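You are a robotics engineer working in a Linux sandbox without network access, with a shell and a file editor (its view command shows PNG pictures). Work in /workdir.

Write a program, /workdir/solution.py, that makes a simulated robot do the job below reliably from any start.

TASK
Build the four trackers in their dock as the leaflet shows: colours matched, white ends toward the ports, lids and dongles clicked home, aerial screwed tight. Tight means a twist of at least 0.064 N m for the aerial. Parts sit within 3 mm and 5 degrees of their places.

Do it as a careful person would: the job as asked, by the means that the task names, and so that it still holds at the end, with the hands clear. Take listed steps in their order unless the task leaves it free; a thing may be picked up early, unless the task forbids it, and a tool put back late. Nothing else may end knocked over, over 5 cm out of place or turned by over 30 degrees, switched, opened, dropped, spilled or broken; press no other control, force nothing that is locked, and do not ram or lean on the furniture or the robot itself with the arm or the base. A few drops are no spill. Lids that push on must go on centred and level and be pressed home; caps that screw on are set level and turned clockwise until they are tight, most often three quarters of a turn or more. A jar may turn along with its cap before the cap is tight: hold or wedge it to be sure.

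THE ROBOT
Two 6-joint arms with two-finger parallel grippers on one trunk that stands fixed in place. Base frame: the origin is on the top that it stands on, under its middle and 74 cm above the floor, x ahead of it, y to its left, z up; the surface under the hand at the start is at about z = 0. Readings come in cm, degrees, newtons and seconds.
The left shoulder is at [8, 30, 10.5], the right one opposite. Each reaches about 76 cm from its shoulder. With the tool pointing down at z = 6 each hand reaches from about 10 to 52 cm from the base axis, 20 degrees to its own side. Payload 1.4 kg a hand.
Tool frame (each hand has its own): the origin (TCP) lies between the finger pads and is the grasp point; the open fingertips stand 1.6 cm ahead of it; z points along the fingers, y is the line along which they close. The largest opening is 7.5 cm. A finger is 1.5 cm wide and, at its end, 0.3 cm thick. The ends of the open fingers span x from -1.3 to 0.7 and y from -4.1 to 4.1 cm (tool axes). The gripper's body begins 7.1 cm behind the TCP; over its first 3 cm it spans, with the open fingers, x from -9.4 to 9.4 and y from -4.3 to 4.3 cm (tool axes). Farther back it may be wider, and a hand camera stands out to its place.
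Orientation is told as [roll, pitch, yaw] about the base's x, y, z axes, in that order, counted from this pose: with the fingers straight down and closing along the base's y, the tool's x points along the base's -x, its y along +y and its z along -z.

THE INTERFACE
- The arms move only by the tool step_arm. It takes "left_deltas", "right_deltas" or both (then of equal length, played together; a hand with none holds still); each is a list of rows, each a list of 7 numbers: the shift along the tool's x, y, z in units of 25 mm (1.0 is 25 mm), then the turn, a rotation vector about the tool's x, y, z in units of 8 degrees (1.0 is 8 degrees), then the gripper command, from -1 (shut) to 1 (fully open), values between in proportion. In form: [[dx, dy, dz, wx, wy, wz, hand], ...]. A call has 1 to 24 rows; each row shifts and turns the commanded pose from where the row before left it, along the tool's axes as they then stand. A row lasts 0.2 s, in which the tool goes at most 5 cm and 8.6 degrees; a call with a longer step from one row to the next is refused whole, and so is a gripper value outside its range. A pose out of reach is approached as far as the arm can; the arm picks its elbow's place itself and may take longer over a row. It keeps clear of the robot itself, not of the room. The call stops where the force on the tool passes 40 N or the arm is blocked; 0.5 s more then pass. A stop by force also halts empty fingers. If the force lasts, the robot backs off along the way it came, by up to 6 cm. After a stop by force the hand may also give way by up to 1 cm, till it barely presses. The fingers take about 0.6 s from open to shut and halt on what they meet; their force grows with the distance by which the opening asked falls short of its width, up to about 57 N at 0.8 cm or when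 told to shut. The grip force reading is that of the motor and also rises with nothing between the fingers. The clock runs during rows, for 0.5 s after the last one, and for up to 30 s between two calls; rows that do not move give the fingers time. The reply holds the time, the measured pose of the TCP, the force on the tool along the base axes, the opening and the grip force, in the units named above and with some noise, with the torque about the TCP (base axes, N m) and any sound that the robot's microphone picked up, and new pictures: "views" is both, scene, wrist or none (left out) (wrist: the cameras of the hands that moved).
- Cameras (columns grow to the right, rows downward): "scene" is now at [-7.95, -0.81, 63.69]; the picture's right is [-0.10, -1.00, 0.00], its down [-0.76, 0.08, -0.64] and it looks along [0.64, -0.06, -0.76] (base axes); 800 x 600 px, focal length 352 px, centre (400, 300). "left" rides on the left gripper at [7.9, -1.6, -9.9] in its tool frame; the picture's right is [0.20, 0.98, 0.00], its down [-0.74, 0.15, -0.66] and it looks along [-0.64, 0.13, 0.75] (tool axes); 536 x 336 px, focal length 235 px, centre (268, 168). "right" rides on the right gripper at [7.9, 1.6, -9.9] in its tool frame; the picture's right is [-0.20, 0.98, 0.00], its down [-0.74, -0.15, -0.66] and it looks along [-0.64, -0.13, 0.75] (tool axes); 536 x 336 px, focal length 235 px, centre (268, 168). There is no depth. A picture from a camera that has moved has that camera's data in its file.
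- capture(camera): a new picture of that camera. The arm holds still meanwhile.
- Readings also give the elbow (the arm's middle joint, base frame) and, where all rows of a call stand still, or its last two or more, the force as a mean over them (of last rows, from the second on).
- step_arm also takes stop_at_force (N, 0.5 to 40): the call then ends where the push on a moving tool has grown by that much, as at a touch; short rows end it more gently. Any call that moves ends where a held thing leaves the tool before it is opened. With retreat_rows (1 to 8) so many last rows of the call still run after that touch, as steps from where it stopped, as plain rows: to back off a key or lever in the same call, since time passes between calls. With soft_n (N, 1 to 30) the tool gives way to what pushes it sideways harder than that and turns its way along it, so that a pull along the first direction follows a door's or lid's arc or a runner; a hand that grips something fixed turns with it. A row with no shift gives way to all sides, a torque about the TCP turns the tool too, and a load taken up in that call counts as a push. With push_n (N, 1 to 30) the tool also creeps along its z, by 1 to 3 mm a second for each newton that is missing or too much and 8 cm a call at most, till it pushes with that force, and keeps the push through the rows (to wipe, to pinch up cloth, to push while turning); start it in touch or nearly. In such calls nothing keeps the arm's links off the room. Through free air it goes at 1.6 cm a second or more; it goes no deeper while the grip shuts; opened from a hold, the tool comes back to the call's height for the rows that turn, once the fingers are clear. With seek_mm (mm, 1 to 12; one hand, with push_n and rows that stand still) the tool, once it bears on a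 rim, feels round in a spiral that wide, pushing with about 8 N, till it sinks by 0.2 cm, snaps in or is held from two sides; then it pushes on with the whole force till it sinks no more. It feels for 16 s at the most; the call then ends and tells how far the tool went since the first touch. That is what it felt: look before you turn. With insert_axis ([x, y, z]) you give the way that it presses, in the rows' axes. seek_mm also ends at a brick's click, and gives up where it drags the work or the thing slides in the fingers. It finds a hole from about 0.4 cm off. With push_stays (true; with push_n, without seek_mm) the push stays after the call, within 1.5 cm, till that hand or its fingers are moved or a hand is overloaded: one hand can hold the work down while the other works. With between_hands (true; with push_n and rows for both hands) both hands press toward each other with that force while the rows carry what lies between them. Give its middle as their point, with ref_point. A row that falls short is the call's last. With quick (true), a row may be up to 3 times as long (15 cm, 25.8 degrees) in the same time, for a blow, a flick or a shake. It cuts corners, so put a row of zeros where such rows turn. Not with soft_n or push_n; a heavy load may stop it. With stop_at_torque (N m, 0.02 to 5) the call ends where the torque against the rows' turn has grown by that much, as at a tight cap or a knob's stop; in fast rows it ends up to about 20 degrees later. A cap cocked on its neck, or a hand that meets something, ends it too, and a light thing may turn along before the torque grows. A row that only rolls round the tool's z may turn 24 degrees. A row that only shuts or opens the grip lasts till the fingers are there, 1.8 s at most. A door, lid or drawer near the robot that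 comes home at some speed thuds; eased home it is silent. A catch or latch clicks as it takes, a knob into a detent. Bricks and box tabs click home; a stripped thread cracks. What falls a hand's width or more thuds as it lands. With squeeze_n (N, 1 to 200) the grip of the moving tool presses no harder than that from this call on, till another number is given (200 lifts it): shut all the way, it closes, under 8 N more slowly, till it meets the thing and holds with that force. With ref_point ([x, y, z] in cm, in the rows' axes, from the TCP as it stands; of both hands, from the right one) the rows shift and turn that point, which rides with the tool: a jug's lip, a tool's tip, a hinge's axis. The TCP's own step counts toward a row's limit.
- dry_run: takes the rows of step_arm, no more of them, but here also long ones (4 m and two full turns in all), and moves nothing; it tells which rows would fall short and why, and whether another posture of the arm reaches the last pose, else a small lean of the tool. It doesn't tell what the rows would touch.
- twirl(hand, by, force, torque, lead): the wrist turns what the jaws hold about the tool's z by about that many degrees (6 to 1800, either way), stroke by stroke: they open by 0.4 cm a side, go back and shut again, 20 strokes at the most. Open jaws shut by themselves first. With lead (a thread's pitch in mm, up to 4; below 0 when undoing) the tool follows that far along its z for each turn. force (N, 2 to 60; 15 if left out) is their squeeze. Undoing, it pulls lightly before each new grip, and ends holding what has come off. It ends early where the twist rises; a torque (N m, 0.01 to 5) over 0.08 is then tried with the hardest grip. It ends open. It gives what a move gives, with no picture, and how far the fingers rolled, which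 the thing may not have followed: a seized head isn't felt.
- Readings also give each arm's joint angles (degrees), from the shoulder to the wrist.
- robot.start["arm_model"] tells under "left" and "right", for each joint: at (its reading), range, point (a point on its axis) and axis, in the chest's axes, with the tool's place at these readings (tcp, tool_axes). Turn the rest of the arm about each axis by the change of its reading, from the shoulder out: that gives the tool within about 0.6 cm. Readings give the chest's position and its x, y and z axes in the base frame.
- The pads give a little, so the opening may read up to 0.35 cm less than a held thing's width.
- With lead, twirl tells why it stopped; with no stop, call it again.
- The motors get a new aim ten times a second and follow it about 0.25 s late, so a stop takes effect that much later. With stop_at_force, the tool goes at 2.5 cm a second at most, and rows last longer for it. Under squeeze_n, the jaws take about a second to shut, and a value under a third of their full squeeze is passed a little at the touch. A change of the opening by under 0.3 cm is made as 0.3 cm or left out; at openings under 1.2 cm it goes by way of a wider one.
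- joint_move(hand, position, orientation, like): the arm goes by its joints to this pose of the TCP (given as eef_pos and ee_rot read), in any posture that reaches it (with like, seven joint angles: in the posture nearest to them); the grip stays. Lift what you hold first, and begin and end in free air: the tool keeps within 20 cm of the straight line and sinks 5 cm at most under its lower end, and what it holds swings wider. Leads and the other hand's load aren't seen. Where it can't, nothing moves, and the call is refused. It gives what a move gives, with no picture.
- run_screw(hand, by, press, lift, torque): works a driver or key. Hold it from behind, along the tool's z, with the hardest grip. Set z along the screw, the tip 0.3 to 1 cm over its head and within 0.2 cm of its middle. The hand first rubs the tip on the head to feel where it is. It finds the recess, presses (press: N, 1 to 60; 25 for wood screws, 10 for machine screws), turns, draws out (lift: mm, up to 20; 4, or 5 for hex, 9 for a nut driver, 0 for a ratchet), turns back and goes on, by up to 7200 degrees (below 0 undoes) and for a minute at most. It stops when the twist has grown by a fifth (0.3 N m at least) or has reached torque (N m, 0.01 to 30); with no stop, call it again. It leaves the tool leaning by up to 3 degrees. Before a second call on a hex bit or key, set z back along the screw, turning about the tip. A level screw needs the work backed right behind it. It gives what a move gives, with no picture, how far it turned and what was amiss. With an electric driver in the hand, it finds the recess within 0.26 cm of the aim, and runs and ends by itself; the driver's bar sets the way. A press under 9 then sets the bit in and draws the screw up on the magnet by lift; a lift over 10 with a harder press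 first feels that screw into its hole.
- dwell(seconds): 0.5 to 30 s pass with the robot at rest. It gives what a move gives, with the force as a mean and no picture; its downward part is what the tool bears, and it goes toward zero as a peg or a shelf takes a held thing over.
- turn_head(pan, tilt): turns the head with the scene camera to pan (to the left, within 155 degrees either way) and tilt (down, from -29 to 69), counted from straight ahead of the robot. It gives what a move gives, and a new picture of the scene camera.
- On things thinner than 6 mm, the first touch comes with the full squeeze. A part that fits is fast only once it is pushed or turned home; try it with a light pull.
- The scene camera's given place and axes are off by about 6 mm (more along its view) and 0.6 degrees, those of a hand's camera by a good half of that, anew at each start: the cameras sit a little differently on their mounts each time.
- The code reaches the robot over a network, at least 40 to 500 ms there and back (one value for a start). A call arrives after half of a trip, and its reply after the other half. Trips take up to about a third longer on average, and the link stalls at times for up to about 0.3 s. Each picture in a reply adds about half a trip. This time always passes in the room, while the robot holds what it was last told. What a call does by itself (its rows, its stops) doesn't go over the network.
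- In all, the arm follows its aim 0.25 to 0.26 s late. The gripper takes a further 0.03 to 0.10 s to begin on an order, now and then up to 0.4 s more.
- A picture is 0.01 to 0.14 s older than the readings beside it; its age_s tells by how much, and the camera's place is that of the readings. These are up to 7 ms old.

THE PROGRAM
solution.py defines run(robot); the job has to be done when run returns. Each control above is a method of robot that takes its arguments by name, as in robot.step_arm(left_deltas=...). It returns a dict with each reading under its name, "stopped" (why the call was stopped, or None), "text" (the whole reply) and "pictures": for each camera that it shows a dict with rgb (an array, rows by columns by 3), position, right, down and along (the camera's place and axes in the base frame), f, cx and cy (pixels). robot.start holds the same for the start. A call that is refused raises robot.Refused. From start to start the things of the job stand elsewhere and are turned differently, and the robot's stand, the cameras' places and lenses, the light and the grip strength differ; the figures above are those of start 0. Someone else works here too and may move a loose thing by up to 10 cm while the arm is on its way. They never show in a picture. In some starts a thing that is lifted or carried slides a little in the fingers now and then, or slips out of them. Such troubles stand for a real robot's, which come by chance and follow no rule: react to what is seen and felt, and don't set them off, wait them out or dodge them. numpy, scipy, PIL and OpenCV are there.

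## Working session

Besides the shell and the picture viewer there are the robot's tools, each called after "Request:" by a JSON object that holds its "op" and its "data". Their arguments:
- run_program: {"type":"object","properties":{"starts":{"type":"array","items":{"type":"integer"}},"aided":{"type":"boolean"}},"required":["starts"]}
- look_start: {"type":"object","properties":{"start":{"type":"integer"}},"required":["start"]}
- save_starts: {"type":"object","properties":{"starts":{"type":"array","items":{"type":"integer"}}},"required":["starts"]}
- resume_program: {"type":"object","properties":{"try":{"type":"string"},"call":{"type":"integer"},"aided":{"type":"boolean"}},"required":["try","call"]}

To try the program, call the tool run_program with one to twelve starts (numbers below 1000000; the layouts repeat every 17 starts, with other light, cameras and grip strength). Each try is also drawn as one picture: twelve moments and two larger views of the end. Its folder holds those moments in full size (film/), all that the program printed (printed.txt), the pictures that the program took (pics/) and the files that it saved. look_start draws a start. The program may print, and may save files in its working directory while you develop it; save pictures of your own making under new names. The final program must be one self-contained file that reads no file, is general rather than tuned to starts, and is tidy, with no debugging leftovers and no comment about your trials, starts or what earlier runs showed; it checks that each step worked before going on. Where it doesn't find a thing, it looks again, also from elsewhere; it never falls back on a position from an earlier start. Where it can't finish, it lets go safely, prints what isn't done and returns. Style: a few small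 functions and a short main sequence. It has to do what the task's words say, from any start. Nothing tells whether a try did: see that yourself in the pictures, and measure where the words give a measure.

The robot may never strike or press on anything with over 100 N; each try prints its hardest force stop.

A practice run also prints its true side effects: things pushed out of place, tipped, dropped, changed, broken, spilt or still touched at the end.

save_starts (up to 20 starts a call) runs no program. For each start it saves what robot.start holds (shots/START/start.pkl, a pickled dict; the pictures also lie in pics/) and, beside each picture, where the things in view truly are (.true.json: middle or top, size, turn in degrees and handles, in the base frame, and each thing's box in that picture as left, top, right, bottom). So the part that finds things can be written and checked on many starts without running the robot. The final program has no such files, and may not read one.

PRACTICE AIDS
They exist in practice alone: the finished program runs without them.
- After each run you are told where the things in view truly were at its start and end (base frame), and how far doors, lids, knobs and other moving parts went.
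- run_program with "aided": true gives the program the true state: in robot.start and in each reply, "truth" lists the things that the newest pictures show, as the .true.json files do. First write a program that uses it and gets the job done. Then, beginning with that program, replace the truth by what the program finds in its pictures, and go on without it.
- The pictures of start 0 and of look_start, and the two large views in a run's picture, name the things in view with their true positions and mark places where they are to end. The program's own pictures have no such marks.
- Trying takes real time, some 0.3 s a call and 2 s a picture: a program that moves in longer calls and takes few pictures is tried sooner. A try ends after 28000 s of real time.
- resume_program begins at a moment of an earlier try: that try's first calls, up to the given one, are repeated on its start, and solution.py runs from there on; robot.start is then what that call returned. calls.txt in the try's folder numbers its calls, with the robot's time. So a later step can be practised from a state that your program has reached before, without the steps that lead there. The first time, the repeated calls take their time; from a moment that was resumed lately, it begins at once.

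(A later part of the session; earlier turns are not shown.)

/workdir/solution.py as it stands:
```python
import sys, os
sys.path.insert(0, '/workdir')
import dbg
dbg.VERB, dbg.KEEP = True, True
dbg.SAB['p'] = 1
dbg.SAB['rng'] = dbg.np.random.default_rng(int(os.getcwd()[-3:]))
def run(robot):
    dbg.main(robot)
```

```bash
cd /workdir && grep -n "survey\|SABO\|FALLEN\|=== install\|AUDIT\|PRINT" runs/066_start257/o.txt | awk '$2>540 && $2<1045' | cut -d: -f2- | sed 's/  */ /g' | cut -c1-165
```

```text
 547 1802 === install ('lid', None) 10.5 real 894s
 554 1822 SABOTAGE ('lid', None) [34.9 19.62 6.08]
 557 1826 PRINT Trying again: it has slipped from the fingers.
 564 1846 FALLEN 9.5s ('lid', None) merit 0.84 perched [34.94 19.75 4.39] up [-0. 0.02 1. ] from [0. 0.] true-est [-3.4, 3.5, 0.1] yaw 87/-93 tilt 0 im150 im151 im15
 570 1871 survey 7 dock mm [4.1, 4.0, 0.0] deg [0.0, 0.0, -0.0] ydon:0.82 rdon:0.78 bdon:0.97 lid:0.96 gdon:0.92 rac:0.80 lid:0.70
 570 1871 === install ('lid', None) 10.5 real 944s
 578 1901 PRINT Trying again: it has slipped from the fingers.
 585 1922 FALLEN 6.9s ('lid', None) merit 1.24 table [30.46 8.38 0.7 ] up [0. 0. 1.] from [ 0. -0.] true-est [-1.6, 2.2, -0.1] yaw -107/-108 tilt 0 im155 im156 im157
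 591 1947 survey 7 dock mm [4.1, 4.1, 0.0] deg [0.0, 0.0, -0.0] bdon:0.97 lid:0.96 ydon:0.73 rdon:0.92 gdon:0.91 lid:0.71 rac:0.81
 591 1947 === install ('lid', None) 10.5 real 985s
 606 1995 === install ('lid', None) -10.5 real 1008s
 632 2040 SABOTAGE ('lid', None) [33.67 -2.5 3.45]
 635 2044 PRINT Trying again: it has slipped from the fingers.
 643 2070 FALLEN 6.5s ('lid', None) merit 0.99 perched [37.42 -4.78 1.16] up [-0.3 -0.02 0.95] from [ 4. -2.] true-est [-1.2, 3.8, 1.4] yaw 80/79 tilt 17 im169 im170
 649 2095 survey 6 dock mm [3.9, 3.9, 0.0] deg [0.0, 0.0, -0.0] ydon:0.80 bdon:0.97 rdon:0.92 gdon:0.92 rac:0.81 lid:0.70
 649 2095 === install ('lid', None) -10.5 real 1058s
 676 2170 === install ('dongle', 'green') 3.5 real 1093s
 682 2189 SABOTAGE ('dongle', 'green') [39.3 32.73 13.06]
 685 2193 PRINT Trying again: it has slipped from the fingers.
 693 2218 FALLEN 7.6s ('dongle', 'green') merit 0.42 perched [40.05 26.11 3.26] up [-0. -1. -0.] from [ 1. -7.] true-est [-2.5, 2.9, -0.6] yaw 180/-3 tilt 90 im182 i
 699 2244 survey 6 dock mm [3.9, 4.1, 0.0] deg [0.0, 0.0, -0.0] ydon:0.82 rdon:0.78 bdon:0.97 rac:0.80 gdon:0.70 lid:0.56
 699 2244 === install ('dongle', 'green') 3.5 real 1134s
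 734 2324 PRINT Trying again: it has slipped from the fingers.
 741 2343 FALLEN 15.4s ('dongle', 'green') merit 0.51 table [49.17 31.33 0.59] up [0. 1. 0.] from [6. 3.] true-est [-4.7, 3.7, 0.1] yaw 33/29 tilt 90 im190 im191 im1
 747 2371 survey 6 dock mm [4.0, 4.1, 0.0] deg [0.0, 0.0, -0.0] gdon:0.95 ydon:0.81 rdon:0.78 bdon:0.93 rac:0.81 lid:0.56
 747 2371 === install ('dongle', 'green') 3.5 real 1211s
 766 2427 PRINT Trying again: it has slipped from the fingers.
 774 2453 FALLEN 7.0s ('dongle', 'green') merit 0.83 table [24.01 0.68 0.59] up [ 0. -1. 0.] from [-0. 0.] true-est [-1.1, 4.2, 0.1] yaw 167/-14 tilt 90 im198 im199 
 780 2479 survey 6 dock mm [4.0, 3.9, 0.0] deg [0.0, 0.0, -0.0] ydon:0.79 gdon:0.79 bdon:0.96 rdon:0.93 rac:0.81 lid:0.56
 780 2479 === install ('dongle', 'green') 3.5 real 1272s
 809 2559 === install ('dongle', 'yellow') -3.5 real 1313s
 816 2583 SABOTAGE ('dongle', 'yellow') [19.32 6.92 5.08]
 819 2588 PRINT Trying again: it has slipped from the fingers.
 827 2612 FALLEN 8.4s ('dongle', 'yellow') merit 0.72 table [20.06 2.37 0.59] up [0. 1. 0.] from [ 1. -5.] true-est [-0.6, 3.3, 0.1] yaw 171/170 tilt 90 im213 im214 
 833 2639 survey 5 dock mm [4.0, 4.0, 0.0] deg [0.0, 0.0, -0.0] ydon:0.84 rdon:0.78 bdon:0.97 rac:0.81 lid:0.56
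 833 2639 === install ('dongle', 'yellow') -3.5 real 1363s
 863 2720 === install ('dongle', 'blue') 10.5 real 1406s
 887 2768 SABOTAGE ('dongle', 'blue') [27.49 18.67 3.77]
 890 2771 PRINT Trying again: it has slipped from the fingers.
 898 2795 FALLEN 9.1s ('dongle', 'blue') merit 0.77 table [26.2 18.59 0.59] up [ 0. -1. 0.] from [-1. -0.] true-est [-4.0, 3.1, 0.1] yaw -92/89 tilt 90 im226 im227 i
 904 2823 survey 4 dock mm [3.8, 4.1, 0.0] deg [0.0, 0.0, -0.0] bdon:0.82 rdon:0.77 rac:0.81 lid:0.56
 904 2823 === install ('dongle', 'blue') 10.5 real 1465s
 933 2896 === install ('dongle', 'red') -10.5 real 1506s
 958 2946 SABOTAGE ('dongle', 'red') [42.72 40.31 10.97]
 961 2949 PRINT Trying again: it has slipped from the fingers.
 969 2972 FALLEN 9.0s ('dongle', 'red') merit 0.65 table [42.1 46.81 0.59] up [ 0. -1. 0.] from [-1. 7.] true-est [-6.0, 4.9, 0.1] yaw 167/-12 tilt 90 im239 im240 im
 975 3000 survey 3 dock mm [4.0, 4.1, 0.0] deg [0.0, 0.0, -0.0] rdon:0.83 rac:0.82 lid:0.56
 975 3000 === install ('dongle', 'red') -10.5 real 1566s
```

```bash
cd /workdir && wc -l src/*.py && ls
```

```text
   185 src/1_geometry.py
   182 src/2_things.py
   490 src/3_vision.py
   217 src/4_arm.py
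   278 src/5_cell.py
   275 src/6_plan.py
   420 src/7_work.py
  2047 total
Ts.pkl
__pycache__
a.txt
aer.pkl
an.sh
arm.py
b.txt
bund.py
cal1.pkl
cal9.pkl
dbg.py
dev.py
dev2.py
dev_solution.py
dh.py
ds.py
ds2.py
e.py
e1.py
e2.py
e3.py
e4.py
e5.py
e6.py
e7.py
e8.py
ed.py
ex.py
ex2.py
fake.py
fi.py
fn.sh
geo.py
kin.py
la.py
lay.py
m.py
mk.sh
mont.py
off.py
parts.py
pics
prog.py
res.sh
runs
sab_solution.py
shots
sm.py
solution.py
src
src_044
src_055
src_057
src_059
src_060
start0
state1.pkl
t1.py
t10.py
t11.py
t12.py
t13.py
t14.py
t15.py
t16.py
t17.py
t18.py
t19.py
t2.py
t20.py
t21.py
t22.py
t23.py
t24.py
t25.py
t26.py
t27.py
t28.py
t29.py
t3.py
t30.py
t31.py
t32.py
t33.py
t34.py
t35.py
t36.py
t37.py
t38.py
t39.py
t4.py
t40.py
t41.py
t42.py
t5.py
t50.py
t51.py
t52.py
t53.py
t54.py
t55.py
t6.py
t7.py
t8.py
t9.py
tb.py
tb2.py
tb3.py
tc.py
td1.py
td2.py
td3.py
tg.py
tp1.py
tp2.py
tp3.py
tp4.py
tv1.py
tv2.py
tv3.py
tv4.py
tv5.py
tv6.py
tw1.py
tw2.py
tw3.py
tw4.py
v
vis.py
z1.py
z2.py
z3.py
z4.py
z5.py
z6.py
z7.py
z8.py
z9.py
```

```bash
cd /workdir && cat fn.sh res.sh an.sh mk.sh && cat dev_solution.py && ls -d tries/* 2>/dev/null | tail -12; ls -d */ | head -40
```

```text
f () 
{ 
    awk -v a=$2 -v b=$3 '$1>=a && $1<=b' runs/$1/o.txt | grep -v "dock resid" | sed 's/  */ /g; s/np.float64//g; s/array//g' | cut -c1-${4:-210}
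}
#!/bin/bash
# res.sh run call [stop-condition]
cat > /workdir/solution.py <<EOT
import sys
sys.path.insert(0, '/workdir')
import dbg
dbg.VERB, dbg.KEEP = True, True
dbg.STOP=lambda c,n: ${3:-False}
def run(robot):
    dbg.main(robot,'/workdir/runs/$1/ck/$2.pkl')
EOT
#!/bin/bash
# an.sh RUN : anomalies
for d in /workdir/runs/$1*; do echo "== $(basename $d)"; awk '/=== install/{p=$5 $6} /!! |feel_in False|LOW|land False|ASTRAY|> step_arm|wander|dock not seen|click False|touch False|FALLEN|SLID/{ if($0~/snap/ && $0!~/robot|reach/) next; s=$0; gsub(/ +/," ",s); gsub(/[(),\x27]/,"",p); print p, substr(s,1,'${2:-110}')} /explore;/{e++} END{print "explores",e+0}' $d/o.txt; done
#!/bin/bash
cd /workdir && cat src/[1-9]_*.py > prog.py
import sys
sys.path.insert(0, '/workdir')
import dbg
dbg.VERB, dbg.KEEP = True, True
def run(robot):
    dbg.main(robot)
__pycache__/
pics/
runs/
shots/
src/
src_044/
src_055/
src_057/
src_059/
src_060/
start0/
v/
```

```bash
cd /workdir && . ./fn.sh; f 066_start257 440 575 170
```

```text
 440 1466 survey 10 dock mm [3.6, 4.3, 0.0] deg [0.0, 0.0, -0.0] bat:0.81 lid:0.79 ydon:0.78 lid:0.77 lid:0.76 bdon:0.96 lid:0.96 rdon:0.74 gdon:0.89 rac:0.80
 440 1466 === install ('battery', None) -10.5 real 715s
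 440 1466 plan 0.2s left ('battery', None) [47.9 42.8 0.8] q0.81 yaw 90 tilt -8 -8 cost 1.2 [-10.5 -2.4] 
 441 1480 notice im111 gone [] new []
 442 1482 straddle q0.69 mm [0.1, -0.2, 0.1] deg [-0.0, -0.0, -0.2] im112
 444 1486 land True 1 open 5.4 mm [0.3, 0.1, 0.5] deg [0.1, -0.3, -0.2] z/cmd 4.3/-3.2/1N -0.5/-6.6/0N
 444 1486 straddle moved mm [0.1, -0.2, 0.1] deg [-0.0, -0.0, -0.2] true-est [-5.0, 4.5, 0.3] yaw -107/-107 tilt 0 landed mm [0.3, 0.1, 0.5] deg [0.1, -0.3, -0.2]
 446 1489 took w 2.92 of 2.96 43.8
 447 1491 sight 1.00 mm [-0.0, 0.4, 0.0] deg [-0.2, 0.1, -0.1] true-est in dock [0.7, -1.6, 0.6] tilt 0/1 im113 
 448 1494 sight 0.81 mm [0.0, 0.0, -0.0] deg [0.0, 0.1, -0.0] true-est in dock [0.4, -1.6, 1.5] tilt 1/0 im114 
 449 1496 sight 0.83 mm [-0.0, -0.1, 0.0] deg [0.2, 0.1, -0.0] true-est in dock [0.9, -0.6, 0.7] tilt 0/0 im115 
 451 1508 feel_in True mm [0.5, 0.7, 1.0] deg [0.4, -0.5, -0.2] push 3.5
 454 1512 INSPECT ('battery', None) ok agreed 0.97 mm [-0.5, -0.6, -0.3] deg [0.2, -0.1, 0.2] TRUE off [0.1, -0.5, -0.9] yaw 0 tilt 0 im116
 454 1512 === install ('lid', None) 3.5 real 736s
 454 1512 plan 0.9s left ('lid', None) [32.3 9.1 0.6] q0.76 yaw 0 tilt 0 0 cost 0.0 [ 3.5 -2.2] 
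 455 1517 notice im117 gone [] new []
 456 1519 straddle q0.99 mm [1.3, 0.7, 0.3] deg [-0.1, -0.1, 0.1] im118
 457 1522 land True 0 open 7.5 mm [1.1, -0.7, -0.6] deg [0.1, 0.0, 0.2] z/cmd 0.6/-3.8/0N
 457 1522 straddle moved mm [1.3, 0.7, 0.3] deg [-0.1, -0.1, 0.1] true-est [-1.9, 3.4, -0.8] yaw -152/28 tilt 0 landed mm [1.1, -0.7, -0.6] deg [0.1, 0.0, 0.2]
 459 1525 took w 5.93 of 5.96 41.9
 460 1530 SABOTAGE ('lid', None) [34.86 25.86 7.43]
 460 1530 anchor: tool off command mm [-104.3, 135.0, -37.1] deg [-1.3, -0.4, 114.0] lean 0.9
 462 1534 anchor: tool off command mm [-9.2, -3.2, -2.6] deg [1.0, -0.2, -6.9] lean 1.0
 463 1534 !! play it has slipped from the fingers
 463 1534 !! install it has slipped from the fingers
 463 1534 PRINT Trying again: it has slipped from the fingers.
 463 1534 recover
 471 1559 FALLEN 6.1s ('lid', None) merit 0.91 perched [33.32 24.11 4.88] up [ 0.08 -0.25 0.96] from [-2. -2.] true-est [-3.2, 4.9, 0.2] yaw 103/100 tilt 13 im119 im120 i
 477 1586 survey 9 dock mm [3.9, 4.1, 0.0] deg [0.0, 0.0, -0.0] ydon:0.79 lid:0.78 lid:0.78 lid:0.97 bdon:0.97 rdon:0.75 gdon:0.90 rac:0.80 lid:0.70
 477 1586 === install ('lid', None) 3.5 real 776s
 477 1586 plan 0.2s left ('lid', None) [33.3 24.1 4.9] q0.70 yaw 180 tilt -8 -8 cost 1.8 ASIDE [22. 0.] up [ 0.1 -0.3 1. ]->[0. 0. 1.]
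 478 1598 notice im122 gone [] new []
 479 1601 straddle q0.52 mm [-0.8, -0.5, -0.8] deg [1.1, -0.1, -0.6] im123
 480 1603 land True 0 open 7.5 mm [0.5, -0.1, 0.5] deg [-0.1, -0.3, -0.0] z/cmd -0.5/-3.4/0N
 480 1603 straddle moved mm [-0.8, -0.5, -0.8] deg [1.1, -0.1, -0.6] true-est [-4.0, 5.5, 0.9] yaw 103/99 tilt 13 landed mm [0.5, -0.1, 0.5] deg [-0.1, -0.3, -0.0]
 482 1606 took w 6.03 of 5.96 41.1
 482 1606 set down [22. 0. 0.7]
 487 1616 plan 0.7s left ('lid', None) [22. 0. 0.7] q1.00 yaw 180 tilt 0 0 cost 0.1 [ 3.5 -2.2] 
 488 1619 notice im124 gone [] new []
 489 1622 straddle q0.82 mm [1.4, 0.2, -0.3] deg [-0.0, 0.0, 0.2] im125
 490 1624 land True 0 open 7.5 mm [-0.2, 0.0, -0.2] deg [0.0, -0.0, 0.1] z/cmd 0.2/-3.6/1N
 490 1624 straddle moved mm [1.4, 0.2, -0.3] deg [-0.0, 0.0, 0.2] true-est [-2.1, 2.5, -0.9] yaw 34/33 tilt 0 landed mm [-0.2, 0.0, -0.2] deg [0.0, -0.0, 0.1]
 492 1627 took w 5.93 of 5.96 41.6
 494 1636 sight 0.92 mm [-0.0, 0.0, 0.0] deg [-0.0, -0.4, 0.1] true-est in dock [-0.1, 0.4, 0.0] tilt 1/1 im126 
 495 1638 sight 0.77 mm [-0.0, 0.0, 0.0] deg [-0.0, -0.3, 0.1] true-est in dock [0.5, 0.6, -0.5] tilt 1/0 im127 
 496 1641 sight 0.79 mm [0.0, 0.0, 0.0] deg [-0.1, -0.1, 0.1] true-est in dock [0.2, 0.0, -0.3] tilt 1/0 im128 
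 498 1653 feel_in True mm [1.0, 0.3, -0.1] deg [0.3, -1.1, -0.1] push 3.5
 499 1654 > step_arm None ['heard: snap'] {'left': [-0.2, 1.0, 21.0]}
 500 1656 click True 1 mm [0.3, 0.2, -0.5] deg [0.3, -1.2, 0.1]
 503 1660 INSPECT ('lid', None) ok agreed 0.86 mm [0.4, 0.3, -0.7] deg [0.0, -0.9, -0.1] TRUE off [1.2, 0.9, -1.0] yaw 0 tilt 0 im129
 503 1660 === install ('lid', None) -3.5 real 814s
 503 1660 plan 0.5s left ('lid', None) [32.1 0.4 0.7] q0.78 yaw 180 tilt -8 -8 cost 0.6 [-3.5 -2.2] 
 505 1669 notice im130 gone [] new []
 506 1671 straddle q0.97 mm [1.0, -1.3, -0.1] deg [-0.1, -0.0, 0.3] im131
 507 1674 land True 0 open 7.5 mm [-0.1, 0.2, 1.2] deg [-0.1, -0.3, 0.1] z/cmd -1.2/-4.8/1N
 507 1674 straddle moved mm [1.0, -1.3, -0.1] deg [-0.1, -0.0, 0.3] true-est [-1.2, 3.4, -0.7] yaw -76/103 tilt 0 landed mm [-0.1, 0.2, 1.2] deg [-0.1, -0.3, 0.1]
 509 1678 SABOTAGE ('lid', None) [31.65 0.73 3.18]
 509 1678 anchor: tool off command mm [-0.4, -1.6, -27.7] deg [0.3, 1.1, -0.1] lean 6.4
 511 1681 anchor: tool off command mm [4.0, -2.0, 7.2] deg [0.4, 1.2, -0.0] lean 6.3
 512 1682 !! play it has slipped from the fingers
 512 1682 !! take it has slipped from the fingers
 512 1682 !! install it has slipped from the fingers
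 512 1682 PRINT Trying again: it has slipped from the fingers.
 512 1682 recover
 520 1707 dock not seen im132
 520 1707 dock not seen im133
 520 1707 dock not seen im134
 520 1707 FALLEN 6.0s ('lid', None) merit 1.01 table [31.82 0.33 0.7 ] up [0. 0. 1.] from [ 0. -0.] true-est [-3.2, 5.7, -0.1] yaw -74/-74 tilt 0 im135 im136 im137
 526 1732 survey 8 dock mm [3.9, 4.1, 0.0] deg [0.0, 0.0, -0.0] ydon:0.79 lid:0.78 lid:0.78 bdon:0.96 lid:0.96 rdon:0.75 gdon:0.90 rac:0.79
 526 1732 === install ('lid', None) -3.5 real 854s
 526 1732 plan 0.5s left ('lid', None) [31.9 0.6 0.7] q0.78 yaw 0 tilt 0 0 cost 0.8 [-3.5 -2.2] 
 527 1745 notice im138 gone [] new []
 528 1748 straddle q0.96 mm [-1.0, 1.5, 0.2] deg [0.0, 0.1, 0.4] im139
 529 1750 land True 0 open 7.5 mm [-0.1, -0.8, -0.9] deg [-0.2, -0.3, -0.0] z/cmd 0.9/-4.4/0N
 529 1750 straddle moved mm [-1.0, 1.5, 0.2] deg [0.0, 0.1, 0.4] true-est [-1.8, 3.4, -1.3] yaw -74/-75 tilt 0 landed mm [-0.1, -0.8, -0.9] deg [-0.2, -0.3, -0.0]
 531 1754 took w 5.93 of 5.96 41.9
 532 1758 sight 0.94 mm [-0.3, -0.1, 0.3] deg [0.0, 0.1, 0.1] true-est in dock [0.2, -0.2, 0.2] tilt 1/0 im140 
 533 1761 sight 0.74 mm [-0.1, -0.0, 0.0] deg [0.1, 0.0, -0.2] true-est in dock [1.2, 0.2, -0.6] tilt 1/0 im141 
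 534 1763 sight 0.78 mm [-0.0, -0.0, 0.1] deg [0.0, -0.0, -0.1] true-est in dock [0.4, -0.2, -0.3] tilt 1/0 im142 
 536 1775 feel_in False mm [-0.3, -0.1, 1.6] deg [0.0, -0.7, -0.4] push 3.5
 538 1778 sight 0.90 mm [-0.0, -0.0, 0.1] deg [-0.0, 0.0, -0.0] true-est in dock [0.6, -0.6, -0.6] tilt 1/1 im143 
 539 1780 sight 0.76 mm [0.0, 0.0, 0.0] deg [-0.0, -0.0, -0.0] true-est in dock [0.5, -0.1, -0.1] tilt 1/0 im144 
 540 1783 sight 0.86 mm [-0.1, -0.0, 0.0] deg [-0.0, -0.0, 0.0] true-est in dock [0.6, -0.5, 0.1] tilt 1/0 im145 
 542 1795 feel_in True mm [1.0, -0.8, 0.5] deg [-0.5, -0.5, -0.2] push 4.3
 543 1796 > step_arm None ['heard: snap'] {'left': [-1.0, -0.2, 20.9]}
 544 1798 click True 1 mm [0.1, -0.4, -0.2] deg [-0.3, -0.2, -0.2]
 547 1802 INSPECT ('lid', None) ok agreed 0.95 mm [-0.2, -0.4, -0.6] deg [0.2, 0.8, 0.0] TRUE off [0.1, -0.9, -1.0] yaw 0 tilt 0 im146
 547 1802 === install ('lid', None) 10.5 real 894s
 547 1802 plan 0.3s left ('lid', None) [40. 2.2 0.8] q0.97 yaw 270 tilt -8 -8 cost 0.8 [10.5 -2.2] 
 548 1808 notice im147 gone [] new []
 549 1810 straddle q1.00 mm [1.6, -0.9, -0.3] deg [-0.0, 0.1, 0.2] im148
 550 1813 land True 0 open 6.8 mm [-0.9, -0.3, -0.9] deg [0.1, 0.1, 0.1] z/cmd 1.0/-4.3/0N
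 550 1813 straddle moved mm [1.6, -0.9, -0.3] deg [-0.0, 0.1, 0.2] true-est [-2.1, 4.9, -1.5] yaw 91/90 tilt 0 landed mm [-0.9, -0.3, -0.9] deg [0.1, 0.1, 0.1]
 552 1817 took w 4.32 of 4.36 41.5
 553 1819 sight 1.00 mm [-0.1, -0.1, 0.0] deg [-0.2, 0.1, 0.1] true-est in dock [0.4, 1.4, 0.7] tilt 1/0 im149 
 554 1822 SABOTAGE ('lid', None) [34.9 19.62 6.08]
 554 1822 anchor: tool off command mm [0.6, -1.4, 10.7] deg [-0.4, 0.3, -0.0] lean 7.4
 556 1825 anchor: tool off command mm [-1.9, -1.6, -9.1] deg [-0.8, -0.3, 0.0] lean 7.5
 557 1826 !! play it has slipped from the fingers
 557 1826 !! install it has slipped from the fingers
 557 1826 PRINT Trying again: it has slipped from the fingers.
 557 1826 recover
 564 1846 FALLEN 9.5s ('lid', None) merit 0.84 perched [34.94 19.75 4.39] up [-0. 0.02 1. ] from [0. 0.] true-est [-3.4, 3.5, 0.1] yaw 87/-93 tilt 0 im150 im151 im152
 570 1871 survey 7 dock mm [4.1, 4.0, 0.0] deg [0.0, 0.0, -0.0] ydon:0.82 rdon:0.78 bdon:0.97 lid:0.96 gdon:0.92 rac:0.80 lid:0.70
 570 1871 === install ('lid', None) 10.5 real 944s
 570 1871 plan 0.2s left ('lid', None) [34.9 19.8 4.4] q0.70 yaw 180 tilt 0 0 cost 0.6 ASIDE [29.5 3. ] up [-0. 0. 1.]->[0. 0. 1.]
 571 1884 notice im153 gone [] new []
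 572 1887 straddle q0.73 mm [-0.6, -0.2, 0.8] deg [-0.6, -0.6, 0.3] im154
 573 1890 land True 0 open 7.5 mm [0.1, 0.0, -0.4] deg [0.2, 0.0, 0.0] z/cmd 0.4/-4.1/1N
 573 1890 straddle moved mm [-0.6, -0.2, 0.8] deg [-0.6, -0.6, 0.3] true-est [-3.3, 2.9, -0.7] yaw 87/-93 tilt 0 landed mm [0.1, 0.0, -0.4] deg [0.2, 0.0, 0.0]
 575 1893 took w 5.93 of 5.96 42.1
 575 1893 set down [29.5 3. 0.7]
```

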